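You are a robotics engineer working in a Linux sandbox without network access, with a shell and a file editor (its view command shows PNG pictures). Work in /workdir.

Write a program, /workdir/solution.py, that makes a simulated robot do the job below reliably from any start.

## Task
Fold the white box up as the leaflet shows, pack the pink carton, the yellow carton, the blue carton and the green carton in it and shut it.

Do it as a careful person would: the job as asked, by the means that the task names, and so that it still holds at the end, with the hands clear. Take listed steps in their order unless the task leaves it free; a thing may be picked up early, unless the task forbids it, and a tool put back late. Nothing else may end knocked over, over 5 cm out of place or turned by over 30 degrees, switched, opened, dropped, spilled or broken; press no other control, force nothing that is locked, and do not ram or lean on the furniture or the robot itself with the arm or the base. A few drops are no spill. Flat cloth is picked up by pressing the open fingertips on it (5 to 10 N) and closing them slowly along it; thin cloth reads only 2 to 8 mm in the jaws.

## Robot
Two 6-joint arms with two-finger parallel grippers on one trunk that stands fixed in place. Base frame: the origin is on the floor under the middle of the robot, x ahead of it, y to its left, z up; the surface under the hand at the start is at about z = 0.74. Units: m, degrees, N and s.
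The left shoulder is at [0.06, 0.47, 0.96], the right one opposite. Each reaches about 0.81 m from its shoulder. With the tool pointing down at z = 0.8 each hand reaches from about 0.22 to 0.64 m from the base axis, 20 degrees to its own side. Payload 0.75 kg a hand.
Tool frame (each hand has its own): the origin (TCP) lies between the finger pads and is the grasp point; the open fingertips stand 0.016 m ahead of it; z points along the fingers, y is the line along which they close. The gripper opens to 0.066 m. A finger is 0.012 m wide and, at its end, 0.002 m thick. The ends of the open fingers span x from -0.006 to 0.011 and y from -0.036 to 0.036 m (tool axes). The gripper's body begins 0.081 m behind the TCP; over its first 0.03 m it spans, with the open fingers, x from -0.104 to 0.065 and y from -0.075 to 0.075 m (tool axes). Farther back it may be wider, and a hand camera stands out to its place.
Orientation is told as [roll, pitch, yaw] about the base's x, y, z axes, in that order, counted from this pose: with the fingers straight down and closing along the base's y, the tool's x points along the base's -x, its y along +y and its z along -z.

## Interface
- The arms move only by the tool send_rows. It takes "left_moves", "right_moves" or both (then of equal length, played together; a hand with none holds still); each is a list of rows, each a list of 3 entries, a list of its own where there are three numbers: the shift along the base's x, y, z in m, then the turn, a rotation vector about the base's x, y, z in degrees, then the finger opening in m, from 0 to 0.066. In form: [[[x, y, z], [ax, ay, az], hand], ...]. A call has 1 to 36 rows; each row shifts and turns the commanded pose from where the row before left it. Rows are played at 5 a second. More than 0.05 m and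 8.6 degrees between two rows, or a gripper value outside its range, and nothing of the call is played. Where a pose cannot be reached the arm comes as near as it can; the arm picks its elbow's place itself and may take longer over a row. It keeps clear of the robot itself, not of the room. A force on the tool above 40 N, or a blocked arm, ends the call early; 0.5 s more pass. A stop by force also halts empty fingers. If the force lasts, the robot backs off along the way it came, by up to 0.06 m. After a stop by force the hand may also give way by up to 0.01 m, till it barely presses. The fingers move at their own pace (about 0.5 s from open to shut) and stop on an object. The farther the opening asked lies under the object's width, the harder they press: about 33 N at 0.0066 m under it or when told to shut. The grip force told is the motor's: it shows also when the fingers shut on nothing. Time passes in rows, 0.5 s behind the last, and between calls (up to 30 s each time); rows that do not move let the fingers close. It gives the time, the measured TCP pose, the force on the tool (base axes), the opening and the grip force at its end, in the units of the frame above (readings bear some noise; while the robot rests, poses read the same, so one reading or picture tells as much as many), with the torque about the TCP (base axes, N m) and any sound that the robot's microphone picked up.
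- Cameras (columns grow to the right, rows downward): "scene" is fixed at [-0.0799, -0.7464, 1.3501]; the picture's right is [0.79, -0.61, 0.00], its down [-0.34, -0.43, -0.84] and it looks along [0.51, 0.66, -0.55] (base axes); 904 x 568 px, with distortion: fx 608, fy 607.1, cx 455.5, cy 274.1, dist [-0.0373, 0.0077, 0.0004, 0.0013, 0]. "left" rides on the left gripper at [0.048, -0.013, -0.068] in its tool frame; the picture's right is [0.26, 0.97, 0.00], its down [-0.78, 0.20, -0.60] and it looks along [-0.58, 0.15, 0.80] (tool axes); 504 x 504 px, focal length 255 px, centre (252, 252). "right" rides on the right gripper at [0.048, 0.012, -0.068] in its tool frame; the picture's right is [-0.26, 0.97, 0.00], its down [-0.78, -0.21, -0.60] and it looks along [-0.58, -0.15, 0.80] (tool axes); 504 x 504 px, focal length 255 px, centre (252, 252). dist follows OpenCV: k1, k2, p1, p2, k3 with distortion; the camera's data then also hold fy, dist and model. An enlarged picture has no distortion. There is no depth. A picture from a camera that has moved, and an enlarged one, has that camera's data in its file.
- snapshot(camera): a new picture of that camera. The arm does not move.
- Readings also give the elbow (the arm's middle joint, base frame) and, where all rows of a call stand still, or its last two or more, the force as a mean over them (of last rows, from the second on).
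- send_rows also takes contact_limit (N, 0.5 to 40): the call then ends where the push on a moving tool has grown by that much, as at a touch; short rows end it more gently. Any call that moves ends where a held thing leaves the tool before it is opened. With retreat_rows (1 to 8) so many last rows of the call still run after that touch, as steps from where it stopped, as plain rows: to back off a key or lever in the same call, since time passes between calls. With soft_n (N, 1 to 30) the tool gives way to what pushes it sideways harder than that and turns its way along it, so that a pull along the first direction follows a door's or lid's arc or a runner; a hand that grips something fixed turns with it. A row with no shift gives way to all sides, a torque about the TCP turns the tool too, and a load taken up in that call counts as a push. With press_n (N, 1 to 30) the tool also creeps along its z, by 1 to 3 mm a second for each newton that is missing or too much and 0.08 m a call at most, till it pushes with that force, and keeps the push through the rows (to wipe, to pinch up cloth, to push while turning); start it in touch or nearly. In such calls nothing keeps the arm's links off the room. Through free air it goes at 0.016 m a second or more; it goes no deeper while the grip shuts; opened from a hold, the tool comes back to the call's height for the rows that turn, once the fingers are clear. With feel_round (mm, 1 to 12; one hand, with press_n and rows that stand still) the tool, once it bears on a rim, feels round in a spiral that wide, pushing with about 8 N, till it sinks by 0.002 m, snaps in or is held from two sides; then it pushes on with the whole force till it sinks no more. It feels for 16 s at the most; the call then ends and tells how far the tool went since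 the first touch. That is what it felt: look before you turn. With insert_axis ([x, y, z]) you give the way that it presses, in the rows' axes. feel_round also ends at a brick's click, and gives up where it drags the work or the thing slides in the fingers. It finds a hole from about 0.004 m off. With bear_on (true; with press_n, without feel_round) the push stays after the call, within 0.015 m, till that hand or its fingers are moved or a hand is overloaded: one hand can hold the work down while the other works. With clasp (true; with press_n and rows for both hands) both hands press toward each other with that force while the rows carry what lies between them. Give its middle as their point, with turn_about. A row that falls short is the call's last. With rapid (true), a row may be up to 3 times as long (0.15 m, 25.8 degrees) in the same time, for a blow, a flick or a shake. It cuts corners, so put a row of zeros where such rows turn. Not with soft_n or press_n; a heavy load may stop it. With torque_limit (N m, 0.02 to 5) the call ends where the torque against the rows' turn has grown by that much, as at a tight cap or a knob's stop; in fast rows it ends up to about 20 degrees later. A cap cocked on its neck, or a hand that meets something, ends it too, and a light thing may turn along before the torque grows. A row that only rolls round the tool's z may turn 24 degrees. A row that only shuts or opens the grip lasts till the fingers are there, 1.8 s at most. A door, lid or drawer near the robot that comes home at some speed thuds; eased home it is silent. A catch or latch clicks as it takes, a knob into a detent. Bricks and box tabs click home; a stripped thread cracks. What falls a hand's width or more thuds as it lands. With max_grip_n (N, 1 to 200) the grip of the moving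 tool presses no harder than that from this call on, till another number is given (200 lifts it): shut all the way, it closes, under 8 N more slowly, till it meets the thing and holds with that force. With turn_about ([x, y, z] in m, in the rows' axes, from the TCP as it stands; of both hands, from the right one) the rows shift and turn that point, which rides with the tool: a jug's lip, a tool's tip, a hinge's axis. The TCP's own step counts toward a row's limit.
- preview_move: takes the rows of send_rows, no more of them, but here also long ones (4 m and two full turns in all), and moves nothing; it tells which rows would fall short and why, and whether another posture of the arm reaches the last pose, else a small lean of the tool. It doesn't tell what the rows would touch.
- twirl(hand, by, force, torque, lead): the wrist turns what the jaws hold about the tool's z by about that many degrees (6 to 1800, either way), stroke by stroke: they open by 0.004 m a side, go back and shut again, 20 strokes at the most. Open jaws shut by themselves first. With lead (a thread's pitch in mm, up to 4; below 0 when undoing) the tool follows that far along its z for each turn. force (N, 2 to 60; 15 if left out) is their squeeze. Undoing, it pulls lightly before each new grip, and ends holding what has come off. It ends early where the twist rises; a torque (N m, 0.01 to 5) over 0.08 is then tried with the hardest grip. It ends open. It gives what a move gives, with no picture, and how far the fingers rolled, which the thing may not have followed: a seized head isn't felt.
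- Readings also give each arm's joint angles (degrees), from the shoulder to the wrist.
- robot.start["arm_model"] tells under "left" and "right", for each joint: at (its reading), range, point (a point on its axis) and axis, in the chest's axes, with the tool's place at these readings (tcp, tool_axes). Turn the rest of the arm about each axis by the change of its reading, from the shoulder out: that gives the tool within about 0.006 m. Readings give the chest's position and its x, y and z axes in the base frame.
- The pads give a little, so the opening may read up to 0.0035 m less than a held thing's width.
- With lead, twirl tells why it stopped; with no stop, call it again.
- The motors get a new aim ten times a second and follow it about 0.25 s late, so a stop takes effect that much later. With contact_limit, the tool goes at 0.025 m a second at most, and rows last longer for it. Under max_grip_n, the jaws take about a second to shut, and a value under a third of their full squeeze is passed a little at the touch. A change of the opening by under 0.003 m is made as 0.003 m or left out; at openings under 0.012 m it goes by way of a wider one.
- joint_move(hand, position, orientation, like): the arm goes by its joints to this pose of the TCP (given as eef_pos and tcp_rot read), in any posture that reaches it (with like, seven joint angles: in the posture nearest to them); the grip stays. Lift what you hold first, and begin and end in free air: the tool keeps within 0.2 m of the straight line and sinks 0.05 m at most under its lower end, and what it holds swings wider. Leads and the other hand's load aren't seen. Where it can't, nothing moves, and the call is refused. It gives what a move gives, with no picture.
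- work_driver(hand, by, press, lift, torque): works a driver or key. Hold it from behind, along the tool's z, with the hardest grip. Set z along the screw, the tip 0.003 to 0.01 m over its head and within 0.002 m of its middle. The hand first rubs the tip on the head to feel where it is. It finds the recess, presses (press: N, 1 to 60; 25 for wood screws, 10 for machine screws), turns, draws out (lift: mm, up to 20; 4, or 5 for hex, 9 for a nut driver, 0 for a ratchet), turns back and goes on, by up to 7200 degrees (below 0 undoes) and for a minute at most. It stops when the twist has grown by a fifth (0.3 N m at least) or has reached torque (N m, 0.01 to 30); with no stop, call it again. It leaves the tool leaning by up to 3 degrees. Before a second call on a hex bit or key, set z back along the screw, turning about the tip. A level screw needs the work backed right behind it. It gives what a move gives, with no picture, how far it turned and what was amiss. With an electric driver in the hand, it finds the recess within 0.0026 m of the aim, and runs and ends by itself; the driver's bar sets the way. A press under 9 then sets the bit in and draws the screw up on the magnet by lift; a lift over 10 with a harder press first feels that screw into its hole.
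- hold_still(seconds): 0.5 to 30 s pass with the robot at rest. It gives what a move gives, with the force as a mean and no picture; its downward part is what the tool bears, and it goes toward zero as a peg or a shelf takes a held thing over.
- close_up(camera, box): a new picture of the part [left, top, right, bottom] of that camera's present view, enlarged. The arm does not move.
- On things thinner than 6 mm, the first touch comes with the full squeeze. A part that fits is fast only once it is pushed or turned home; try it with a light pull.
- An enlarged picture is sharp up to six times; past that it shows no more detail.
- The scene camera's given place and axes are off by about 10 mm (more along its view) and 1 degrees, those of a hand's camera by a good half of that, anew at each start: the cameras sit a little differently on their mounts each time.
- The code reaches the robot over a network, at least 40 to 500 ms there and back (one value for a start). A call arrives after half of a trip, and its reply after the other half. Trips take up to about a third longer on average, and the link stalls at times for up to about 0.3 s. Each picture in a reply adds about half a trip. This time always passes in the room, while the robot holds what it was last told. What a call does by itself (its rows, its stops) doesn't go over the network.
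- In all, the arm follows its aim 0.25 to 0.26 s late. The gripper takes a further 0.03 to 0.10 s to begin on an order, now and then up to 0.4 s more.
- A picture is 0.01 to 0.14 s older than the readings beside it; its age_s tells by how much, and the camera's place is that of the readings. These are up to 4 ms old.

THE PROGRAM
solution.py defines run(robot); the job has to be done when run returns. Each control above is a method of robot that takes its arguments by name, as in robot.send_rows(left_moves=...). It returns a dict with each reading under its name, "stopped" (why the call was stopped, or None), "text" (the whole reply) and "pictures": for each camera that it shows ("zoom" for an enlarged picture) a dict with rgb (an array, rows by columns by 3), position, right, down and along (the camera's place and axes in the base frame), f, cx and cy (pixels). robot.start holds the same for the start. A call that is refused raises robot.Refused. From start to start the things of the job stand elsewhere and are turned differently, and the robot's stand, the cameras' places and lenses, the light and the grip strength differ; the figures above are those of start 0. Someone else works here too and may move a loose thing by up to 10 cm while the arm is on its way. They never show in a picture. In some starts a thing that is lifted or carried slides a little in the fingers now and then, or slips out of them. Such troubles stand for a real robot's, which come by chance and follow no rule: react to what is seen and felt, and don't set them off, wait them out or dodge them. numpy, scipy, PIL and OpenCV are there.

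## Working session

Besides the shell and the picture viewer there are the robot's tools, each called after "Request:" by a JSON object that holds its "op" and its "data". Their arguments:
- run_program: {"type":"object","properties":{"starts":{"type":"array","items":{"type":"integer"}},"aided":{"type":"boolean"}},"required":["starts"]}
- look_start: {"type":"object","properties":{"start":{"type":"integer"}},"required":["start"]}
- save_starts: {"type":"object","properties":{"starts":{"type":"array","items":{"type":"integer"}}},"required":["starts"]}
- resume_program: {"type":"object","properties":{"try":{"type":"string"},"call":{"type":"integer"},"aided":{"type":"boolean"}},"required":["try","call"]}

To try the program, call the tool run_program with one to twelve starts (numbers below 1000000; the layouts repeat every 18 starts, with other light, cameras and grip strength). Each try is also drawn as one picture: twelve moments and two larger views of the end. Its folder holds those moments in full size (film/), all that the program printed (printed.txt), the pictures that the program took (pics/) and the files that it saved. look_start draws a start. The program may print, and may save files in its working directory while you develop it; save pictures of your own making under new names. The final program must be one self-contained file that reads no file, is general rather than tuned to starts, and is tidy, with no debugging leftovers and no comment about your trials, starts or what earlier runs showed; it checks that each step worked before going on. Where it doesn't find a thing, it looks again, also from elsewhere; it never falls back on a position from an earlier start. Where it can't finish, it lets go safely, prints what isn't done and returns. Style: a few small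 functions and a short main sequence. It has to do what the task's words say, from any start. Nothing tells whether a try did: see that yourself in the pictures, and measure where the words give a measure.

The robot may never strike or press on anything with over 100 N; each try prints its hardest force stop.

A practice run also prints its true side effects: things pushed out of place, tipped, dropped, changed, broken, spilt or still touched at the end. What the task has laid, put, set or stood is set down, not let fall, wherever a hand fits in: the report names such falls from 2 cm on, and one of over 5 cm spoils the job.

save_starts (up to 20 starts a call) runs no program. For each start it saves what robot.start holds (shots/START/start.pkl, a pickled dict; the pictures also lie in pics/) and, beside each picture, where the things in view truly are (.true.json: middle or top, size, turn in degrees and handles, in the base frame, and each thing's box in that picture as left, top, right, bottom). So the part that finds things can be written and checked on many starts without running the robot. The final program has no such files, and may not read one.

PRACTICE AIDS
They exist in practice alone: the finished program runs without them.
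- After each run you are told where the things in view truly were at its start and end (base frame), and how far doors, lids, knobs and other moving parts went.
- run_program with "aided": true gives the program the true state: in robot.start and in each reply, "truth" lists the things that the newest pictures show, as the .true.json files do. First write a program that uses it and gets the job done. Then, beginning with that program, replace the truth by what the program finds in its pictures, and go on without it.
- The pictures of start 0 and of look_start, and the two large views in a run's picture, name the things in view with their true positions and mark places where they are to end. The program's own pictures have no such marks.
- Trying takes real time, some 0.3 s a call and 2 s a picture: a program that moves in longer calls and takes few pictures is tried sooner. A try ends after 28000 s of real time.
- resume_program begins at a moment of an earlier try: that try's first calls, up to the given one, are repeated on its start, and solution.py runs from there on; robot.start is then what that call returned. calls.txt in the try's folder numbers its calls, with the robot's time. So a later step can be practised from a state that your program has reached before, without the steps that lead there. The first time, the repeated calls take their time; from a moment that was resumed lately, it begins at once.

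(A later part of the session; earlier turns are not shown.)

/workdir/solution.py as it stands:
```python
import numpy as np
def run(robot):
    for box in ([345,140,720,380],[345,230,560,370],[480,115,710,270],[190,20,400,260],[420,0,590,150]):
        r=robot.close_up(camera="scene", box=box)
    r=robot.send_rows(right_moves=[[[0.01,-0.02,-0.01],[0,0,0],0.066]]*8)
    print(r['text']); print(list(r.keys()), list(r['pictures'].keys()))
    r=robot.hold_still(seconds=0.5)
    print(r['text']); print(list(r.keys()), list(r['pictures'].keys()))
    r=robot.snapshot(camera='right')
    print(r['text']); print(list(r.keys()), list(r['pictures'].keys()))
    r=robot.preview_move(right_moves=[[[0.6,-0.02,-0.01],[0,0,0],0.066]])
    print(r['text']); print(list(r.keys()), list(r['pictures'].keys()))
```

Request:
{"op": "run_program", "data": {"starts": [4]}}

```text
start 4: the program ran to its end; ended at 4 s after 9 calls; force stops 0; side effects: none; picture: runs/003_start4/film.png
truly, at the start (base frame, m): white box middle [0.386, -0.185, 0.741], turned 176.0 degrees; pink carton middle [0.522, 0.24, 0.76], turned 136.0 degrees; white box inside top [0.386, -0.187, 0.743], turned 176.0 degrees; yellow carton middle [0.438, 0.232, 0.76], turned 126.0 degrees; blue carton middle [0.421, 0.149, 0.76], turned 129.0 degrees; green carton middle [0.337, 0.14, 0.76], turned 139.0 degrees; white box front wall middle [0.393, -0.077, 0.741], turned to -0.0 degrees (shut 90.0, open 0.0); white box right front ear middle [0.271, -0.069, 0.741], turned to -0.0 degrees (shut 90.0, open 0.0); white box wall top middle [0.396, -0.048, 0.741], turned to -0.0 degrees (shut 90.0, open 0.0); white box right side middle [0.263, -0.176, 0.741], turned to 0.0 degrees (shut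 90.0, open 0.0); white box inner wall middle [0.398, -0.018, 0.741], turned to -0.0 degrees (shut 90.0, open 0.0); order board middle [0.437, 0.197, 0.744], turned 132.0 degrees; white box left front ear middle [0.516, -0.087, 0.741], turned to -0.0 degrees (shut 90.0, open 0.0); white box back wall middle [0.378, -0.293, 0.741], turned to -0.0 degrees (shut 90.0, open 0.0); white box right back ear middle [0.255, -0.284, 0.741], turned to 0.0 degrees (shut 90.0, open 0.0); white box left side middle [0.508, -0.194, 0.741], turned to 0.0 degrees (shut 90.0, open 0.0)
truly, at the end (base frame, m): white box middle [0.386, -0.185, 0.741], turned 176.0 degrees; pink carton middle [0.522, 0.24, 0.76], turned 136.0 degrees; white box inside top [0.386, -0.187, 0.743], turned 176.0 degrees; yellow carton middle [0.438, 0.232, 0.76], turned 126.0 degrees; blue carton middle [0.421, 0.149, 0.76], turned 129.0 degrees; green carton middle [0.337, 0.14, 0.76], turned 139.0 degrees; white box back wall middle [0.378, -0.293, 0.741], turned to -0.0 degrees (shut 90.0, open 0.0); white box left back ear middle [0.501, -0.301, 0.741], turned to 0.0 degrees (shut 90.0, open 0.0); white box left side middle [0.508, -0.194, 0.741], turned to 0.0 degrees (shut 90.0, open 0.0); white box lid middle [0.37, -0.396, 0.741], turned to 0.0 degrees (shut 90.0, open 0.0); white box left lid wing middle [0.482, -0.408, 0.741], turned to 0.0 degrees (shut 90.0, open 0.0); white box right back ear middle [0.255, -0.284, 0.741], turned to 0.0 degrees (shut 90.0, open 0.0); box leaflet middle [0.665, -0.249, 0.873], turned -88.0 degrees; white box right side middle [0.263, -0.176, 0.741], turned to 0.0 degrees (shut 90.0, open 0.0); white box front wall middle [0.393, -0.077, 0.741], turned to -0.0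 degrees (shut 90.0, open 0.0); white box right lid wing middle [0.258, -0.391, 0.741], turned to 0.0 degrees (shut 90.0, open 0.0)
truly, parts that move: white box front wall turns from 90 (shut) to 0 (open) degrees: -0 at the start, -0 to -0 on the way, -0 at the end; white box right front ear turns from 90 (shut) to 0 (open) degrees: -0 at the start, -0 to -0 on the way, -0 at the end; white box wall top turns from 90 (shut) to 0 (open) degrees: -0 at the start, -0 to -0 on the way, -0 at the end; white box right side turns from 90 (shut) to 0 (open) degrees: 0 at the start, 0 to 0 on the way, 0 at the end; white box inner wall turns from 90 (shut) to 0 (open) degrees: -0 at the start, -0 to -0 on the way, -0 at the end; white box left front ear turns from 90 (shut) to 0 (open) degrees: -0 at the start, -0 to -0 on the way, -0 at the end; white box back wall turns from 90 (shut) to 0 (open) degrees: -0 at the start, -0 to -0 on the way, -0 at the end; white box right back ear turns from 90 (shut) to 0 (open) degrees: 0 at the start, 0 to 0 on the way, 0 at the end
_rot: [0.7, 0.5, -0.2]
left_force: [-0.5, 1.4, -0.1]
left_moment: [-0.03, -0.02, 0.01]
left_finger_gap: 0.066
left_finger_force: 0.1
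left_joint angles: [51.3, 13.1, 0.0, 75.3, 0.0, 92.4, 51.1]
left_elbow: [0.1391, 0.3721, 1.2391]
right_eef_pos: [0.4148, -0.2717, 0.9599]
right_tcp_rot: [-0.8, 1.2, 0.0]
right_force: [3.0, 1.6, 1.2]
right_moment: [0.01, 0.06, -0.01]
right_finger_gap: 0.066
right_finger_force: 0.0
right_joint angles: [29.3, 12.4, 0.0, 93.3, -0.1, 75.8, 29.2]
right_elbow: [0.167, -0.41, 1.2399]
right joints allow a turn about the tool's z of: [140.0, -200.0]
chest position: [-0.0001, 0.0, 0.9599]
chest axes: [[1.0, 0.0, 0.0], [0.0, 1.0, 0.0], [0.0, 0.0, 1.0]]
['stopped', 'text', 'clock', 'left_eef_pos', 'left_tcp_rot', 'left_force', 'left_moment', 'left_finger_gap', 'left_finger_force', 'left_joint angles', 'left_elbow', 'right_eef_pos', 'right_tcp_rot', 'right_force', 'right_moment', 'right_finger_gap', 'right_finger_force', 'right_joint angles', 'right_elbow', "right joints allow a turn about the tool's z of", 'chest position', 'chest axes', 'pictures'] []
clock: 3.9
left_eef_pos: [0.3246, 0.1396, 1.047]
left_tcp_rot: [0.7, 0.5, -0.2]
left_force: [-0.1, 1.0, -0.9]
left_mean force: [-0.72, 1.05, -0.31]
left_moment: [-0.01, -0.04, 0.01]
left_finger_gap: 0.066
left_finger_force: 0.0
left_joint angles: [51.3, 13.1, 0.0, 75.3, 0.0, 92.4, 51.1]
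left_elbow: [0.139, 0.3711, 1.2388]
right_eef_pos: [0.4146, -0.2718, 0.9595]
right_tcp_rot: [-0.8, 1.2, 0.1]
right_force: [1.7, 1.8, 0.2]
right_mean force: [2.34, 1.23, 0.25]
right_moment: [-0.02, 0.07, 0.03]
right_finger_gap: 0.066
right_finger_force: 0.1
right_joint angles: [29.3, 12.4, 0.0, 93.4, -0.1, 75.7, 29.2]
right_elbow: [0.167, -0.41, 1.2399]
chest position: [-0.0001, 0.0, 0.9599]
chest axes: [[1.0, 0.0, 0.0], [0.0, 1.0, 0.0], [0.0, 0.0, 1.0]]
['stopped', 'text', 'clock', 'left_eef_pos', 'left_tcp_rot', 'left_force', 'left_mean force', 'left_moment', 'left_finger_gap', 'left_finger_force', 'left_joint angles', 'left_elbow', 'right_eef_pos', 'right_tcp_rot', 'right_force', 'right_mean force', 'right_moment', 'right_finger_gap', 'right_finger_force', 'right_joint angles', 'right_elbow', 'chest position', 'chest axes', 'pictures'] []
taken
['stopped', 'text', 'taken', 'pictures'] ['right']
right hand would fall short: row 1 (row 1: the arm is stretched; short by 0.418 m and 0.0 degrees; no clear posture reaches the last pose from here)
['stopped', 'text', 'right hand would fall short', 'pictures'] []
```

```bash
cd /workdir; head -20 runs/003_start4/printed.txt; ls runs/003_start4/pics; cat runs/003_start4/calls.txt
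```

```text
clock: 2.8
left_eef_pos: [0.3245, 0.1396, 1.047]
left_tcp_rot: [0.7, 0.5, -0.2]
left_force: [-0.5, 1.4, -0.1]
left_moment: [-0.03, -0.02, 0.01]
left_finger_gap: 0.066
left_finger_force: 0.1
left_joint angles: [51.3, 13.1, 0.0, 75.3, 0.0, 92.4, 51.1]
left_elbow: [0.1391, 0.3721, 1.2391]
right_eef_pos: [0.4148, -0.2717, 0.9599]
right_tcp_rot: [-0.8, 1.2, 0.0]
right_force: [3.0, 1.6, 1.2]
right_moment: [0.01, 0.06, -0.01]
right_finger_gap: 0.066
right_finger_force: 0.0
right_joint angles: [29.3, 12.4, 0.0, 93.3, -0.1, 75.8, 29.2]
right_elbow: [0.167, -0.41, 1.2399]
right joints allow a turn about the tool's z of: [140.0, -200.0]
chest position: [-0.0001, 0.0, 0.9599]
chest axes: [[1.0, 0.0, 0.0], [0.0, 1.0, 0.0], [0.0, 0.0, 1.0]]
000_left.json
000_left.png
000_right.json
000_right.png
000_scene.json
000_scene.png
001_zoom.json
001_zoom.png
002_zoom.json
002_zoom.png
003_zoom.json
003_zoom.png
004_zoom.json
004_zoom.png
005_zoom.json
005_zoom.png
008_right.json
008_right.png
1 0.1 s close_up
2 0.2 s close_up
3 0.3 s close_up
4 0.5 s close_up
5 0.6 s close_up
6 2.8 s send_rows
7 3.9 s hold_still
8 4.0 s snapshot
9 4.1 s preview_move
```

View /workdir/runs/003_start4/pics/001_zoom.png

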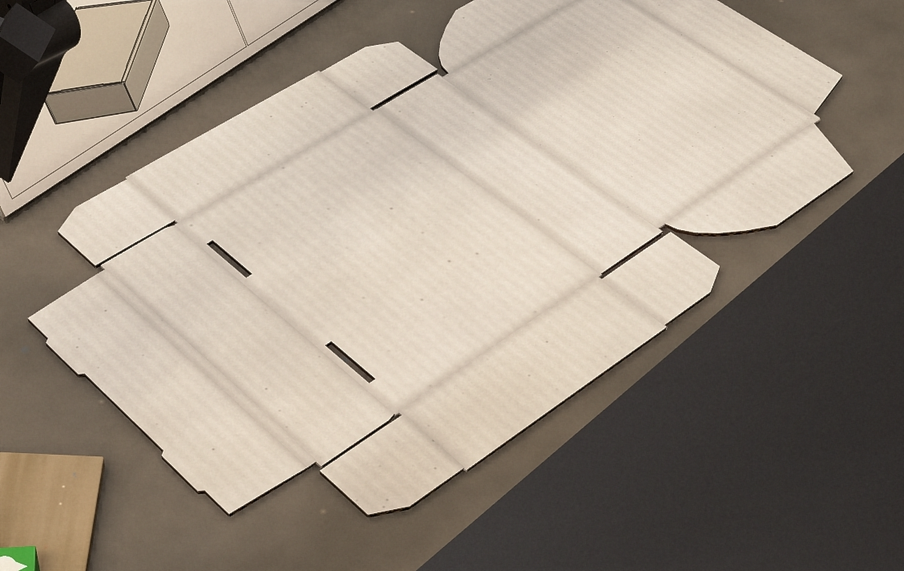

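View /workdir/runs/003_start4/pics/004_zoom.png

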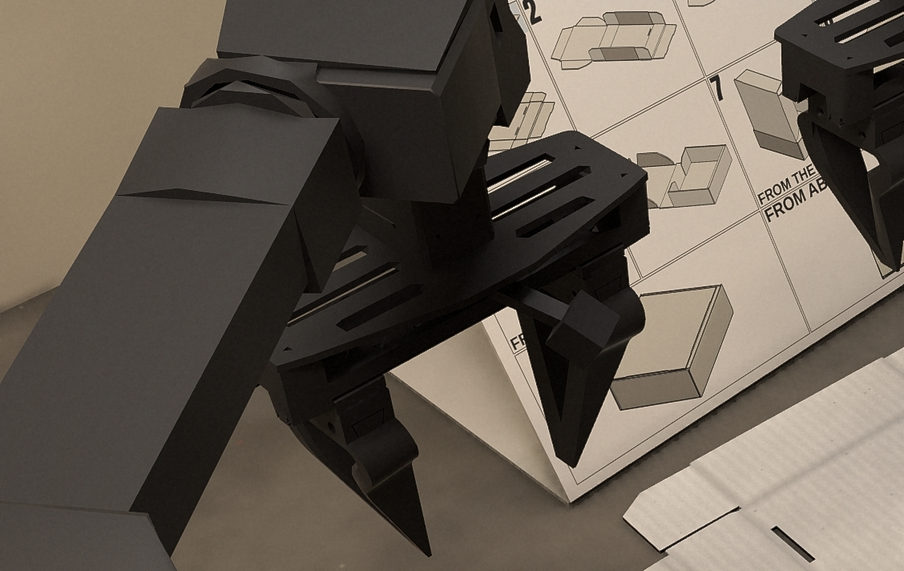

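```bash
cd /workdir; cat > dev/ortho.py <<'EOF'
import json,sys,numpy as np,cv2
def load(p):
    c=json.load(open(p+'.json')); c['rgb']=cv2.imread(p+'.png'); return c
def proj(c,P):
    d=P-np.array(c['position']); x=d@np.array(c['right']); y=d@np.array(c['down']); z=d@np.array(c['along'])
    return np.stack([c['cx']+c['f']*x/z,c['cy']+c.get('fy',c['f'])*y/z],-1)
def ortho(c,cen,yaw,z,xr=(-170,170),yr=(-215,350),s=3):
    a=np.radians(yaw)
    X,Y=np.meshgrid(np.arange(xr[0],xr[1],1/s),np.arange(yr[1],yr[0],-1/s))
    P=np.stack([cen[0]+(X*np.cos(a)-Y*np.sin(a))/1e3,cen[1]+(X*np.sin(a)+Y*np.cos(a))/1e3,0*X+z],-1)
    uv=proj(c,P).astype(np.float32)
    return cv2.remap(c['rgb'],uv[...,0],uv[...,1],cv2.INTER_CUBIC)
if __name__=='__main__':
    a=ortho(load('runs/003_start4/pics/001_zoom'),(0.386,-0.185),176,0.7425,s=2)
    b=ortho(load('runs/002_start0/pics/006_zoom'),(0.432,-0.2),156,0.7425,s=2)
    cv2.imwrite('pics/o.png',np.hstack([a,b]))
EOF
python3 dev/ortho.py
```

```text
(no output)
```

View /workdir/pics/o.png

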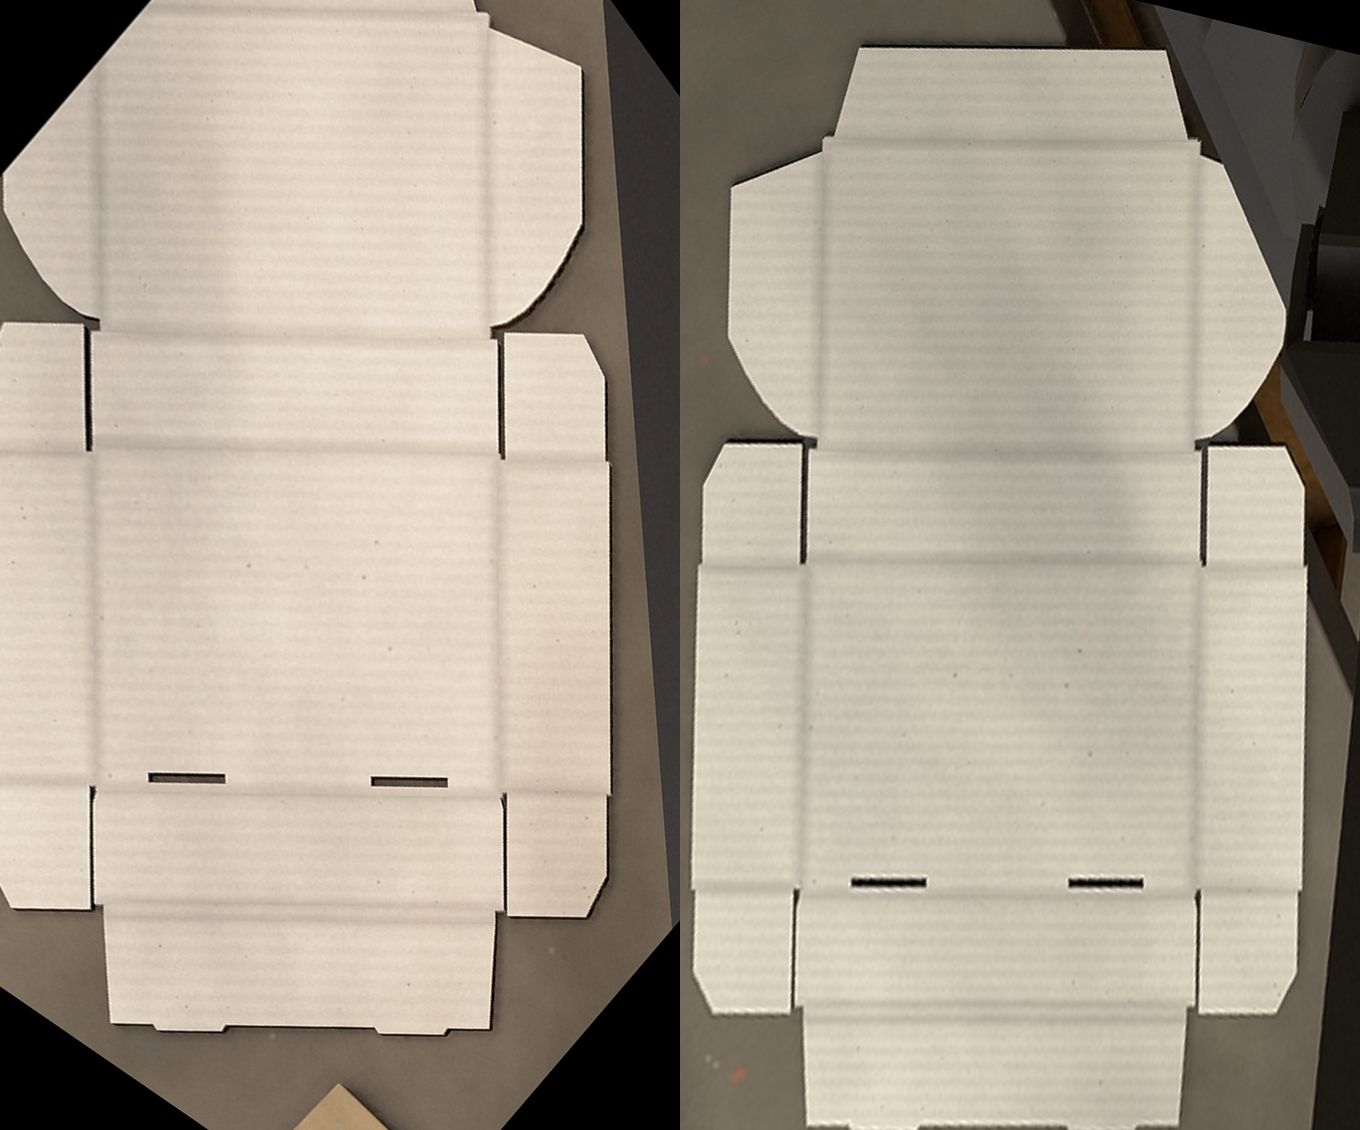

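```bash
cd /workdir; cat > dev/lib0.py <<'EOF'
import numpy as np, json, pickle
from scipy.spatial.transform import Rotation as Rot
np.set_printoptions(precision=4, suppress=True, linewidth=160)
DOWN = np.diag([-1.0, 1.0, -1.0])
def unit(v):
    v=np.asarray(v,float); return v/np.linalg.norm(v)
def rot(axis,deg): return Rot.from_rotvec(unit(axis)*np.radians(deg)).as_matrix()
def rotvec(R): return np.degrees(Rot.from_matrix(R).as_rotvec())
def frame(z,y):
    z=unit(z); y=unit(np.asarray(y,float)-z*np.dot(y,z)); return np.column_stack([np.cross(y,z),y,z])
def read_pose(r,s):
    return np.array(r[s+'_eef_pos']), Rot.from_euler('xyz',r[s+'_tcp_rot'],degrees=True).as_matrix()@DOWN
class Bot:
    def __init__(s,robot,state=None):
        s.robot=robot; s.r=robot.start
        if 'left_eef_pos' not in s.r: s.r=robot.hold_still(seconds=0.5)
        s.cmd={h:list(read_pose(s.r,h))+[round(min(0.066,max(0,s.r[h+'_finger_gap'])),3)] for h in ('left','right')}
    def pose(s,h): return read_pose(s.r,h)
    def rows(s,h,pts,step=0.03,turn=7):
        p,R,g=s.cmd[h]; out=[]
        for (p1,R1,g1) in pts:
            R1=R if R1 is None else R1; g1=g if g1 is None else g1; p1=p if p1 is None else np.asarray(p1,float)
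            d=p1-p; w=rotvec(R1@R.T); n=int(max(1,np.ceil(np.linalg.norm(d)/step),np.ceil(np.linalg.norm(w)/turn)))
            out+=[[(d/n).tolist(),(w/n).tolist(),float(g1)]]*n
            p,R,g=p1,R1,g1
        s.cmd[h]=[p,R,g]
        return out
    def go(s,left=None,right=None,step=0.03,turn=7,**kw):
        M={h:s.rows(h,p,step,turn) for h,p in (('left',left),('right',right)) if p}
        n=max(len(m) for m in M.values())
        for h,m in M.items(): m+=[[[0,0,0],[0,0,0],m[-1][2]]]*(n-len(m))
        for i in range(0,n,36):
            s.r=s.robot.send_rows(**{h+'_moves':m[i:i+36] for h,m in M.items()},**kw)
            if s.r['stopped']: print('STOPPED',s.r['stopped']); break
        return s.r
    def show(s,h,tag=''):
        p,R=s.pose(h); c=s.cmd[h]
        extra={k:v for k,v in s.r.items() if not (k.startswith('left_') or k.startswith('right_') or k.startswith('chest') or k in('text','pictures','truth','clock','stopped') or 'joints allow' in k)}
        print(tag,h,'t',s.r['clock'],'p',p,'err',((p-c[0])*1e3).round(1),'rerr',rotvec(R@c[1].T).round(1),'F',s.r[h+'_force'],'gap',s.r[h+'_finger_gap'],s.r[h+'_finger_force'],extra or '')
def project(c,P):
    d=np.asarray(P)-c['position']; z=d@c['along']
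    return np.stack([c['cx']+c['f']*(d@c['right'])/z,c['cy']+c.get('fy',c['f'])*(d@c['down'])/z],-1)
def zoom_at(robot,cam,P,half):
    u,v=project(cam,P); h=cam['f']*half/((np.asarray(P)-cam['position'])@cam['along'])
    return robot.close_up(camera='scene',box=[int(u-h*1.58),int(v-h),int(u+h*1.58),int(v+h)])
EOF
cat > dev/e1.py <<'EOF'
def run(robot):
    b=Bot(robot); cam=robot.start['pictures']['scene']
    b.show('right','start')
    P=np.array([0.42,-0.02,1.0]); 
    b.go(left=[([0.42,0.35,1.05],None,None)])
    ray=unit(P-cam['position']); zz=unit(np.array([0,0,-1.])-ray*(-ray[2])); side=np.cross(ray,zz)
    print(ray,zz,side)
    R=frame(zz,side if side[1]>0 else -side)
    log=[]
    for k,(a,g) in enumerate(((0,0.066),(0,0.0),(90,0.0))):
        R1=R@rot([0,0,1],a)
        b.go(right=[(P+zz*0.07,R1,g),(None,None,g),(None,None,g),(None,None,g)]); b.show('right')
        r=zoom_at(robot,cam,P-zz*0.0,0.12)
        r=zoom_at(robot,cam,P+zz*0.045,0.055)
        robot.snapshot(camera='right')
        print(b.r['right_joint angles'], b.r['right_tcp_rot'])
    for i in range(6):
        b.go(right=[(b.cmd['right'][0]+[0.002,0.002,0.002],None,None)]); b.show('right')
    for i in range(6):
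        b.go(right=[(b.cmd['right'][0]-[0.002,0.002,0.002],None,None)]); b.show('right')
EOF
cat dev/lib0.py dev/e1.py > solution.py
```

```text
(no output)
```

Request:
{"op": "run_program", "data": {"starts": [12]}}

```text
start 12: the program ran to its end; ended at 20 s after 25 calls; force stops 0; side effects: none; picture: runs/004_start12/film.png
truly, at the start (base frame, m): white box middle [0.391, -0.272, 0.741], turned -170.0 degrees; pink carton middle [0.608, 0.052, 0.76], turned 94.0 degrees; white box inside top [0.391, -0.274, 0.743], turned -170.0 degrees; yellow carton middle [0.54, 0.103, 0.76], turned 84.0 degrees; blue carton middle [0.472, 0.053, 0.76], turned 87.0 degrees; green carton middle [0.404, 0.103, 0.76], turned 97.0 degrees; white box right side middle [0.27, -0.294, 0.741], turned to 0.0 degrees (shut 90.0, open 0.0); white box front wall middle [0.372, -0.166, 0.741], turned to -0.0 degrees (shut 90.0, open 0.0); white box wall top middle [0.366, -0.136, 0.741], turned to -0.0 degrees (shut 90.0, open 0.0); white box back wall middle [0.41, -0.379, 0.741], turned to -0.0 degrees (shut 90.0, open 0.0); white box right front ear middle [0.251, -0.188, 0.741], turned to -0.0 degrees (shut 90.0, open 0.0); white box left side middle [0.512, -0.25, 0.741], turned to 0.0 degrees (shut 90.0, open 0.0); white box inner wall middle [0.361, -0.107, 0.741], turned to -0.0 degrees (shut 90.0, open 0.0); white box right back ear middle [0.289, -0.4, 0.741], turned to 0.0 degrees (shut 90.0, open 0.0); white box left front ear middle [0.493, -0.144, 0.741], turned to -0.0 degrees (shut 90.0, open 0.0); white box left back ear middle [0.531, -0.356, 0.741], turned to 0.0 degrees (shut 90.0, open 0.0)
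truly, at the end (base frame, m): white box middle [0.391, -0.272, 0.741], turned -170.0 degrees; pink carton middle [0.608, 0.052, 0.76], turned 94.0 degrees; white box inside top [0.391, -0.274, 0.743], turned -170.0 degrees; yellow carton middle [0.54, 0.103, 0.76], turned 84.0 degrees; blue carton middle [0.472, 0.053, 0.76], turned 87.0 degrees; green carton middle [0.404, 0.103, 0.76], turned 97.0 degrees; white box inner wall middle [0.361, -0.107, 0.741], turned to -0.0 degrees (shut 90.0, open 0.0); white box wall top middle [0.366, -0.136, 0.741], turned to -0.0 degrees (shut 90.0, open 0.0); white box front wall middle [0.372, -0.166, 0.741], turned to -0.0 degrees (shut 90.0, open 0.0); white box left front ear middle [0.493, -0.144, 0.741], turned to -0.0 degrees (shut 90.0, open 0.0); order board middle [0.516, 0.078, 0.744], turned 90.0 degrees; white box right front ear middle [0.251, -0.188, 0.741], turned to -0.0 degrees (shut 90.0, open 0.0); white box left side middle [0.512, -0.25, 0.741], turned to 0.0 degrees (shut 90.0, open 0.0); white box right side middle [0.27, -0.294, 0.741], turned to 0.0 degrees (shut 90.0, open 0.0); white box back wall middle [0.41, -0.379, 0.741], turned to -0.0 degrees (shut 90.0, open 0.0); white box left back ear middle [0.531, -0.356, 0.741], turned to 0.0 degrees (shut 90.0, open 0.0)
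truly, parts that move: white box right side turns from 90 (shut) to 0 (open) degrees: 0 at the start, 0 to 0 on the way, 0 at the end; white box front wall turns from 90 (shut) to 0 (open) degrees: -0 at the start, -0 to -0 on the way, -0 at the end; white box wall top turns from 90 (shut) to 0 (open) degrees: -0 at the start, -0 to -0 on the way, -0 at the end; white box back wall turns from 90 (shut) to 0 (open) degrees: -0 at the start, -0 to -0 on the way, -0 at the end; white box right front ear turns from 90 (shut) to 0 (open) degrees: -0 at the start, -0 to -0 on the way, -0 at the end; white box left side turns from 90 (shut) to 0 (open) degrees: 0 at the start, 0 to 0 on the way, 0 at the end; white box inner wall turns from 90 (shut) to 0 (open) degrees: -0 at the start, -0 to -0 on the way, -0 at the end; white box right back ear turns from 90 (shut) to 0 (open) degrees: 0 at the start, 0 to 0 on the way, 0 at the end
.0, 27.3, -28.8]
 right t 9.7 p [ 0.3892 -0.0146  0.926 ] err [ -1.4 -10.2 -12.4] rerr [ 27.2 -14.2  61.8] F [-0.2, -0.3, -0.2] gap 0.0 26.4 {'right hand out of reach, approached as far as the arm can': 'row 4 (row 4: the arm is stretched; short by 0.002 m and 7.0 degrees)'}
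[45.3, 63.0, 0.0, 15.4, 27.2, 109.8, 101.5] [-12.3, 24.7, -51.3]
 right t 11.0 p [ 0.3898 -0.0145  0.9324] err [ -2.8 -12.1  -8. ] rerr [ 27.2 -14.9  61.8] F [0.2, -1.0, -0.2] gap 0.0 26.8 {'right hand out of reach, approached as far as the arm can': 'row 1 (row 1: the arm is stretched; short by 0.004 m and 0.0 degrees)'}
 right t 12.0 p [ 0.3912 -0.0135  0.939 ] err [ -3.4 -13.1  -3.4] rerr [ 27.3 -15.9  61.8] F [-1.2, -1.0, 1.1] gap 0.0 26.2 
 right t 12.8 p [ 0.3904 -0.0142  0.9373] err [ -6.2 -15.8  -7.1] rerr [ 27.3 -15.5  61.7] F [-1.0, -0.5, 0.7] gap 0.0 25.9 {'right hand out of reach, approached as far as the arm can': 'row 1 (row 1: the arm is stretched; short by 0.003 m and 0.0 degrees)'}
 right t 13.6 p [ 0.3904 -0.0142  0.9374] err [ -8.2 -17.8  -9. ] rerr [ 27.3 -15.4  61.8] F [0.0, -0.7, 0.3] gap 0.0 25.8 {'right hand out of reach, approached as far as the arm can': 'row 1 (row 1: the arm is stretched; short by 0.003 m and 0.0 degrees)'}
 right t 14.4 p [ 0.3902 -0.0144  0.938 ] err [-10.4 -20.  -10.4] rerr [ 27.3 -15.4  61.8] F [0.0, 0.2, 0.3] gap 0.0 26.1 {'right hand out of reach, approached as far as the arm can': 'row 1 (row 1: the arm is stretched; short by 0.003 m and 0.0 degrees)'}
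 right t 15.2 p [ 0.3902 -0.0144  0.9382] err [-12.4 -22.  -12.2] rerr [ 27.3 -15.4  61.9] F [-1.1, -0.3, 0.9] gap 0.0 26.0 {'right hand out of reach, approached as far as the arm can': 'row 1 (row 1: the arm is stretched; short by 0.003 m and 0.0 degrees)'}
 right t 16.2 p [ 0.3883 -0.0159  0.9254] err [-12.3 -21.5 -23. ] rerr [ 27.1 -14.5  61.6] F [3.2, 2.9, -0.4] gap 0.0 26.0 
 right t 17.0 p [ 0.3859 -0.0186  0.9201] err [-12.7 -22.2 -26.3] rerr [ 26.9 -14.2  61.6] F [4.4, 4.4, -1.0] gap 0.0 25.6 
 right t 17.9 p [ 0.3837 -0.0208  0.9179] err [-12.9 -22.4 -26.5] rerr [ 26.8 -14.1  61.5] F [5.9, 5.3, -0.3] gap 0.0 25.9 
 right t 18.7 p [ 0.3818 -0.023   0.9167] err [-12.8 -22.6 -25.7] rerr [ 26.9 -14.2  61.6] F [5.0, 5.6, 0.6] gap 0.0 25.5 
 right t 19.5 p [ 0.3795 -0.0253  0.9148] err [-13.1 -22.9 -25.6] rerr [ 26.9 -14.2  61.6] F [5.3, 4.5, -0.7] gap 0.0 25.6 
 right t 20.3 p [ 0.3775 -0.0274  0.9126] err [-13.1 -23.  -25.8] rerr [ 26.9 -14.2  61.6] F [5.0, 5.0, 0.0] gap 0.0 26.1
```

```bash
cd /workdir; d=$(ls -d runs/* | tail -1); cat $d/printed.txt; ls $d/pics/*.png
```

```text
start right t 0.0 p [ 0.3601 -0.265   1.003 ] err [0. 0. 0.] rerr [0. 0. 0.] F [0.0, -0.3, 0.6] gap 0.066 0.1 {'arm_model': {'left': {'at': [61.52, 23.31, 0.0, 57.64, 0.14, 100.08, 61.33], 'range': [[-175.0, 175.0], [-104.0, 70.0], [0.0, 0.0], [2.0, 178.0], [-175.0, 175.0], [-105.0, 126.0], [-175.0, 175.0]], 'point': [[0.06, 0.47, -0.048], [0.06, 0.47, 0.0], [0.06, 0.47, 0.0], [0.1427, 0.3176, 0.2519], [0.2369, 0.1439, 0.2834], [0.2839, 0.0571, 0.2991], [0.2828, 0.0587, 0.1944]], 'axis': [[0.0, 0.0, -1.0], [0.879, 0.4768, 0.0], [0.0, 0.0, 0.0], [0.879, 0.4768, 0.0], [-0.4709, 0.8681, -0.1573], [0.8792, 0.4765, -0.0024], [0.0107, -0.0146, 0.9998]], 'slides': [False, False, False, False, False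, False, False], 'tcp': [0.2819, 0.0601, 0.0994], 'tool_axes': [[-0.9999, 0.0028, 0.01], [0.003, 0.9999, 0.0146], [-0.0099, 0.0146, -0.9998]]}, 'right': {'at': [34.38, 2.23, 0.0, 98.26, -0.05, 80.33, 34.16], 'range': [[-175.0, 175.0], [-104.0, 70.0], [0.0, 0.0], [2.0, 178.0], [-175.0, 175.0], [-105.0, 126.0], [-175.0, 175.0]], 'point': [[0.06, -0.47, -0.0481], [0.06, -0.47, 0.0], [0.06, -0.47, 0.0], [0.1188, -0.4298, 0.2974], [0.2811, -0.3187, 0.261], [0.3622, -0.2632, 0.2428], [0.361, -0.2641, 0.1381]], 'axis': [[0.0, 0.0, 1.0], [-0.5647, 0.8253, 0.0], [0.0, 0.0, 0.0], [-0.5647, 0.8253, 0.0], [0.8115, 0.5553, -0.1821], [-0.5649, 0.8252, -0.0009], [-0.0114, -0.0089, -0.9999]], 'slides': [False, False, False, False, False, False, False], 'tcp': [0.36, -0.265, 0.0431], 'tool_axes': [[-0.9999, -0.0032, 0.0106], [-0.0033, 1.0, -0.0089], [-0.0106, -0.0089, -0.9999]]}}}
[ 0.7766 -0.4136 -0.4752] [-0.4194  0.2234 -0.8799] [ 0.4701  0.8826 -0.    ]
 right t 5.5 p [ 0.3915 -0.0123  0.9387] err [ 0.9 -7.9  0.3] rerr [-0.8 -1.5  0.3] F [-1.1, 0.2, 0.3] gap 0.066 0.1 {'right hand out of reach, approached as far as the arm can': 'row 10 (row 10: the arm is stretched; short by 0.008 m and 1.0 degrees)'}
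[45.3, 62.3, 0.0, 14.1, 27.2, 109.7, 81.0] [0.0, 26.7, -27.7]
 right t 7.8 p [ 0.3906 -0.0129  0.9225] err [ -0.   -8.5 -15.9] rerr [-2.1 -0.1  0.2] F [1.0, 1.3, -1.5] gap 0.0 25.9 
[45.3, 64.3, 0.0, 13.5, 27.4, 110.1, 81.4] [-2.0, 27.3, -28.8]
 right t 9.7 p [ 0.3892 -0.0146  0.926 ] err [ -1.4 -10.2 -12.4] rerr [ 27.2 -14.2  61.8] F [-0.2, -0.3, -0.2] gap 0.0 26.4 {'right hand out of reach, approached as far as the arm can': 'row 4 (row 4: the arm is stretched; short by 0.002 m and 7.0 degrees)'}
[45.3, 63.0, 0.0, 15.4, 27.2, 109.8, 101.5] [-12.3, 24.7, -51.3]
 right t 11.0 p [ 0.3898 -0.0145  0.9324] err [ -2.8 -12.1  -8. ] rerr [ 27.2 -14.9  61.8] F [0.2, -1.0, -0.2] gap 0.0 26.8 {'right hand out of reach, approached as far as the arm can': 'row 1 (row 1: the arm is stretched; short by 0.004 m and 0.0 degrees)'}
 right t 12.0 p [ 0.3912 -0.0135  0.939 ] err [ -3.4 -13.1  -3.4] rerr [ 27.3 -15.9  61.8] F [-1.2, -1.0, 1.1] gap 0.0 26.2 
 right t 12.8 p [ 0.3904 -0.0142  0.9373] err [ -6.2 -15.8  -7.1] rerr [ 27.3 -15.5  61.7] F [-1.0, -0.5, 0.7] gap 0.0 25.9 {'right hand out of reach, approached as far as the arm can': 'row 1 (row 1: the arm is stretched; short by 0.003 m and 0.0 degrees)'}
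 right t 13.6 p [ 0.3904 -0.0142  0.9374] err [ -8.2 -17.8  -9. ] rerr [ 27.3 -15.4  61.8] F [0.0, -0.7, 0.3] gap 0.0 25.8 {'right hand out of reach, approached as far as the arm can': 'row 1 (row 1: the arm is stretched; short by 0.003 m and 0.0 degrees)'}
 right t 14.4 p [ 0.3902 -0.0144  0.938 ] err [-10.4 -20.  -10.4] rerr [ 27.3 -15.4  61.8] F [0.0, 0.2, 0.3] gap 0.0 26.1 {'right hand out of reach, approached as far as the arm can': 'row 1 (row 1: the arm is stretched; short by 0.003 m and 0.0 degrees)'}
 right t 15.2 p [ 0.3902 -0.0144  0.9382] err [-12.4 -22.  -12.2] rerr [ 27.3 -15.4  61.9] F [-1.1, -0.3, 0.9] gap 0.0 26.0 {'right hand out of reach, approached as far as the arm can': 'row 1 (row 1: the arm is stretched; short by 0.003 m and 0.0 degrees)'}
 right t 16.2 p [ 0.3883 -0.0159  0.9254] err [-12.3 -21.5 -23. ] rerr [ 27.1 -14.5  61.6] F [3.2, 2.9, -0.4] gap 0.0 26.0 
 right t 17.0 p [ 0.3859 -0.0186  0.9201] err [-12.7 -22.2 -26.3] rerr [ 26.9 -14.2  61.6] F [4.4, 4.4, -1.0] gap 0.0 25.6 
 right t 17.9 p [ 0.3837 -0.0208  0.9179] err [-12.9 -22.4 -26.5] rerr [ 26.8 -14.1  61.5] F [5.9, 5.3, -0.3] gap 0.0 25.9 
 right t 18.7 p [ 0.3818 -0.023   0.9167] err [-12.8 -22.6 -25.7] rerr [ 26.9 -14.2  61.6] F [5.0, 5.6, 0.6] gap 0.0 25.5 
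 right t 19.5 p [ 0.3795 -0.0253  0.9148] err [-13.1 -22.9 -25.6] rerr [ 26.9 -14.2  61.6] F [5.3, 4.5, -0.7] gap 0.0 25.6 
 right t 20.3 p [ 0.3775 -0.0274  0.9126] err [-13.1 -23.  -25.8] rerr [ 26.9 -14.2  61.6] F [5.0, 5.0, 0.0] gap 0.0 26.1 
runs/004_start12/pics/000_left.png
runs/004_start12/pics/000_right.png
runs/004_start12/pics/000_scene.png
runs/004_start12/pics/004_zoom.png
runs/004_start12/pics/005_zoom.png
runs/004_start12/pics/006_right.png
runs/004_start12/pics/008_zoom.png
runs/004_start12/pics/009_zoom.png
runs/004_start12/pics/010_right.png
runs/004_start12/pics/012_zoom.png
runs/004_start12/pics/013_zoom.png
runs/004_start12/pics/014_right.png
```

```bash
cd /workdir; cat > dev/sheet.py <<'EOF'
import sys,cv2,numpy as np
# usage: sheet.py out cols height files...
out,cols,h=sys.argv[1],int(sys.argv[2]),int(sys.argv[3]); ims=[]
for f in sys.argv[4:]:
    im=cv2.imread(f); im=cv2.resize(im,(int(im.shape[1]*h/im.shape[0]),h),interpolation=cv2.INTER_AREA)
    cv2.putText(im,f.split('/')[-1][:-4],(4,14),0,0.5,(0,0,255),1); ims.append(im)
rows=[np.hstack(ims[i:i+cols]) for i in range(0,len(ims),cols)]
W=max(r.shape[1] for r in rows)
cv2.imwrite(out,np.vstack([np.pad(r,((0,0),(0,W-r.shape[1]),(0,0))) for r in rows]))
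EOF
p=runs/004_start12/pics; python3 dev/sheet.py pics/s.png 2 420 $p/004_zoom.png $p/008_zoom.png $p/006_right.png $p/010_right.png
```

```text
(no output)
```

View /workdir/pics/s.png

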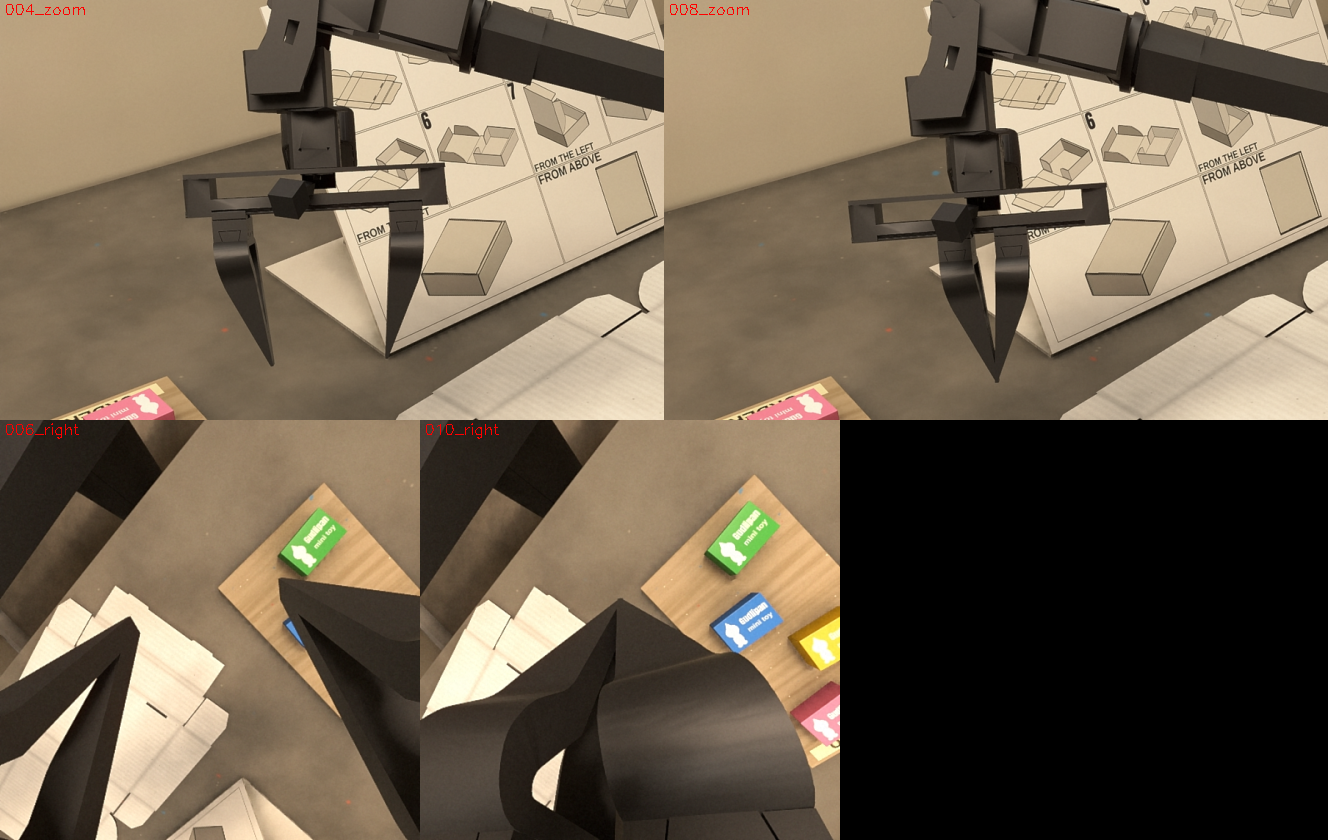

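```bash
cd /workdir; cat > dev/maps.py <<'EOF'
import pickle,numpy as np,cv2,json
tiles=[]
for s in range(18):
    d=pickle.load(open(f'shots/{s}/start.pkl','rb')); c=d['pictures']['scene']
    sc=280
    Y,X=np.meshgrid(np.arange(0.5,-0.75,-1/sc),np.arange(0.9,0.0,-1/sc))
    P=np.stack([X,Y,0*X+0.742],-1)-c['position']; z=P@c['along']; x=P@c['right']/z; y=P@c['down']/z
    r2=x*x+y*y; k=c['dist']; f=1+k[0]*r2+k[1]*r2*r2
    im=cv2.remap(c['rgb'][...,::-1].copy(),(c['cx']+c['f']*x*f).astype('f4'),(c['cy']+c['fy']*y*f).astype('f4'),cv2.INTER_LINEAR)
    for gx in np.arange(0.1,0.9,0.1):
        for gy in np.arange(-0.7,0.5,0.1):
            cv2.circle(im,(int((0.5-gy)*sc),int((0.9-gx)*sc)),2 if abs(gy)<0.01 or abs(gx-0.5)<0.01 else 1,(0,0,255),-1)
    cv2.putText(im,str(s),(4,18),0,0.7,(0,255,0),2); tiles.append(im)
tiles+= [tiles[0]*0]*2
cv2.imwrite('pics/s.png',np.vstack([np.hstack(tiles[i:i+4]) for i in range(0,20,4)]))
EOF
python3 dev/maps.py
```

```text
(no output)
```

View /workdir/pics/s.png

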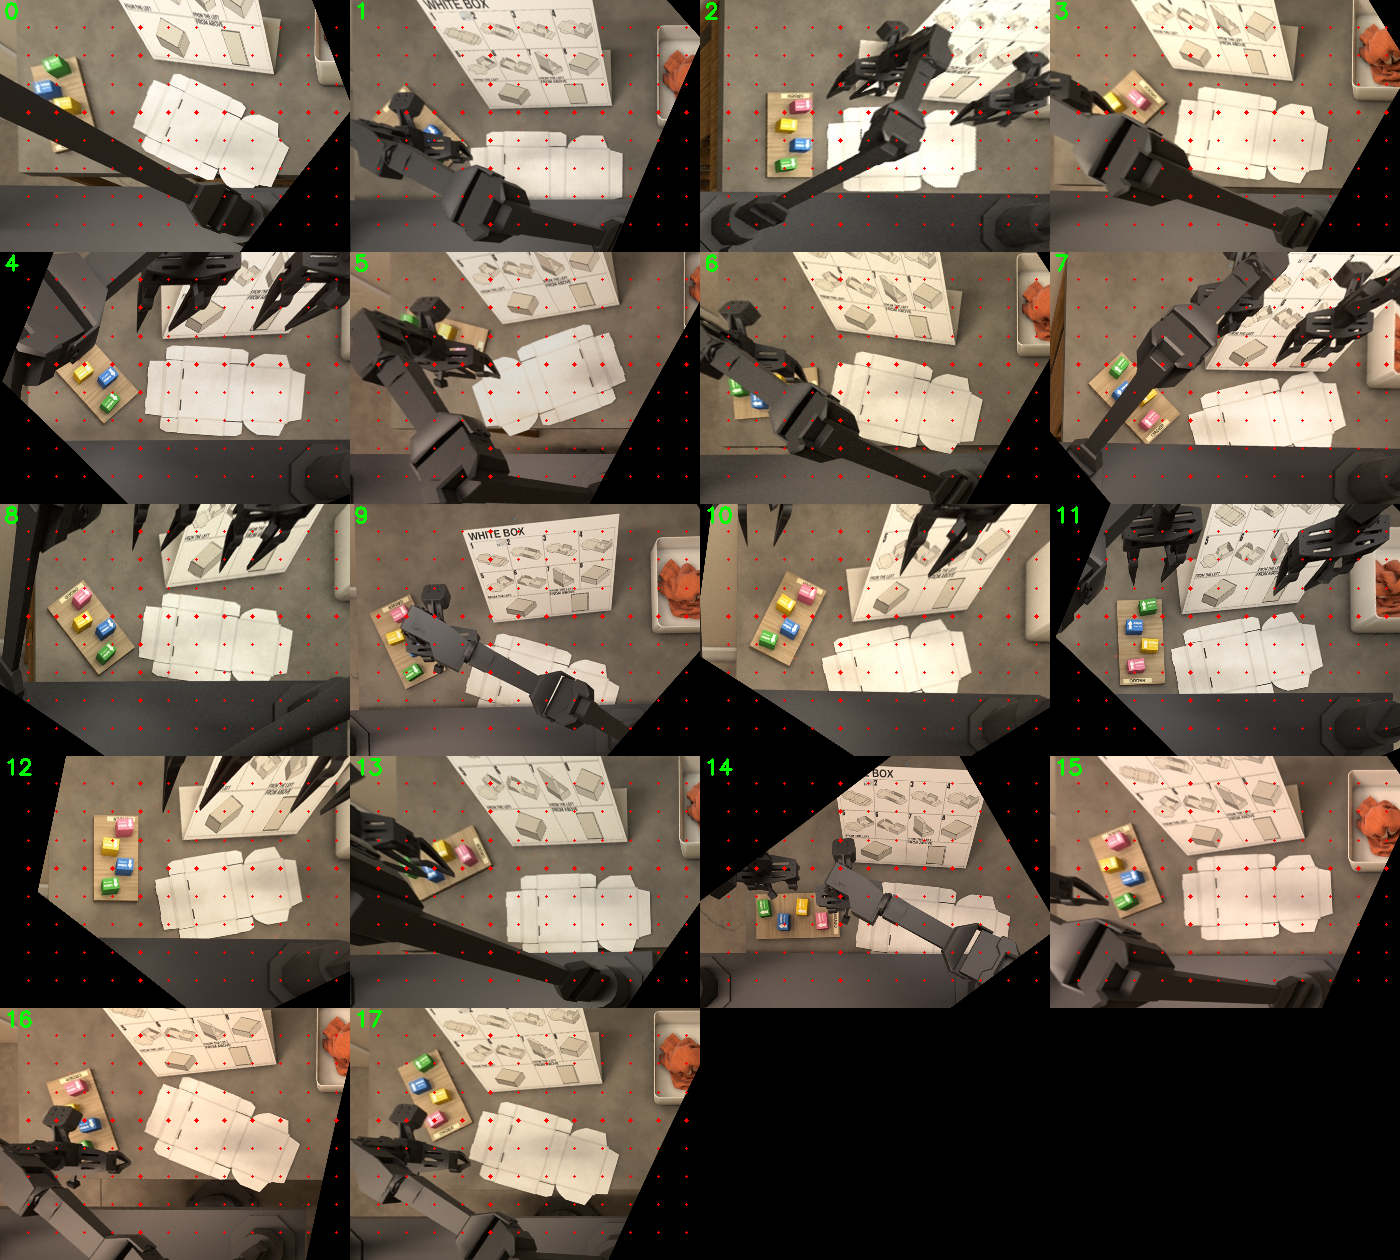

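```bash
cd /workdir; cat >> dev/lib0.py <<'EOF'
SH={'left':np.array([0.06,0.47,0.96]),'right':np.array([0.06,-0.47,0.96])}
def ik(h,p,R):
    w=p-0.2*R[:,2]-SH[h]; d=np.linalg.norm(w); L1,L2=0.3059,0.3
    az=np.arctan2(w[1],w[0]); el=np.arctan2(w[2],np.hypot(w[0],w[1]))
    a1=np.arccos(np.clip((L1*L1+d*d-L2*L2)/(2*L1*d),-1,1)); a2=np.arccos(np.clip((L2*L2+d*d-L1*L1)/(2*L2*d),-1,1))
    q1=90-np.degrees(el+a1)-11.31; fe=el-a2; q3=90-q1-np.degrees(fe)
    f=np.array([np.cos(az)*np.cos(fe),np.sin(az)*np.cos(fe),np.sin(fe)]); s=np.array([-np.sin(az),np.cos(az),0]); u=np.cross(f,s)
    z=R[:,2]; q5=np.degrees(np.arccos(np.clip(z@f,-1,1))); q4=np.degrees(np.arctan2(z@s,-z@u))
    s2=unit(np.cross(f,z)); q6=np.degrees(np.arctan2(np.cross(s2,R[:,1])@z,s2@R[:,1]))
    return d,np.array([np.degrees(az),q1,q3,q4,q5,q6]).round(1)
def tool_at(tip,R,y=0.0): return np.asarray(tip)-R@np.array([0,y,0.016])
class Box:
    def __init__(s,c,yaw): s.c=np.array([c[0],c[1],0.74]); s.R=rot([0,0,1],yaw)
    def P(s,x,y,z=0): return s.c+s.R@np.array([x,y,z])/1e3
    def D(s,x,y,z=0): return s.R@np.array([x,y,z],float)
def truth(r):
    return {t['name'].replace('white box ',''):t for t in r.get('truth',[])}
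def angles(r,tag=''):
    T=truth(r); b=T.get('white box')
    print(tag,'t',r.get('clock'),'box',b and (b['centre'],b['yaw'],b['tilt']),{''.join(w[0] for w in k.split()):t['now'] for k,t in T.items() if 'now' in t})
def lean(h,p,deg):
    a=unit((np.asarray(p)-SH[h])*[1,1,0]); t=np.radians(deg); return a*np.sin(t)+np.array([0,0,-np.cos(t)])
EOF
sed -i "s/k in('text'/k in('arm_model','text'/" dev/lib0.py
cat > dev/e2.py <<'EOF'
def run(robot):
    b=Bot(robot); cam=robot.start['pictures']['scene']
    t=truth(robot.start)['white box']; B=Box(t['centre'],t['yaw'])
    for h in ('left','right'): print(h,ik(h,*b.pose(h)),b.r[h+'_joint angles'])
    # holder
    z=lean('right',B.P(0,0),20); RH=frame(z,B.D(1,0))
    print(ik('right',tool_at(B.P(0,0,3),RH),RH))
    a=np.radians(50); RL=frame(B.D(0,np.sin(a),-np.cos(a)),B.D(0,0,1))
    for s in (1,-1): print(ik('left',tool_at(B.P(0,-210,0),RL),frame(RL[:,2],s*RL[:,1])))
    b.go(right=[(tool_at(B.P(0,0,60),RH),RH,0.066)],left=[(tool_at(B.P(0,-215,100),RL,-0.033),RL,0.066)])
    b.show('right'); b.show('left')
    for zz in (20,10,5,0,-5,-10):
        b.go(right=[(tool_at(B.P(0,0,zz),RH),RH,0.066)],left=[(tool_at(B.P(0,-215,zz+5),RL,-0.033),RL,0.066)])
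        b.show('right',zz); b.show('left',zz+5)
    angles(robot.snapshot(camera='left'))
    for y in (-205,-197,-192,-187,-182,-175):
        b.go(left=[(tool_at(B.P(0,y,-3),RL,-0.033),RL,0.066)]); b.show('left',y); angles(b.r)
    angles(robot.snapshot(camera='left'))
    zoom_at(robot,cam,B.P(0,-130,20),0.1)
EOF
cat dev/lib0.py dev/e2.py > solution.py; cat > dev/last.sh <<'EOF'
cd /workdir; d=$(ls -d runs/* | tail -1); echo $d; cat $d/printed.txt; ls $d/pics/*.png | xargs -n1 basename | tr '\n' ' '; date
EOF
chmod +x dev/last.sh
```

```text
(no output)
```

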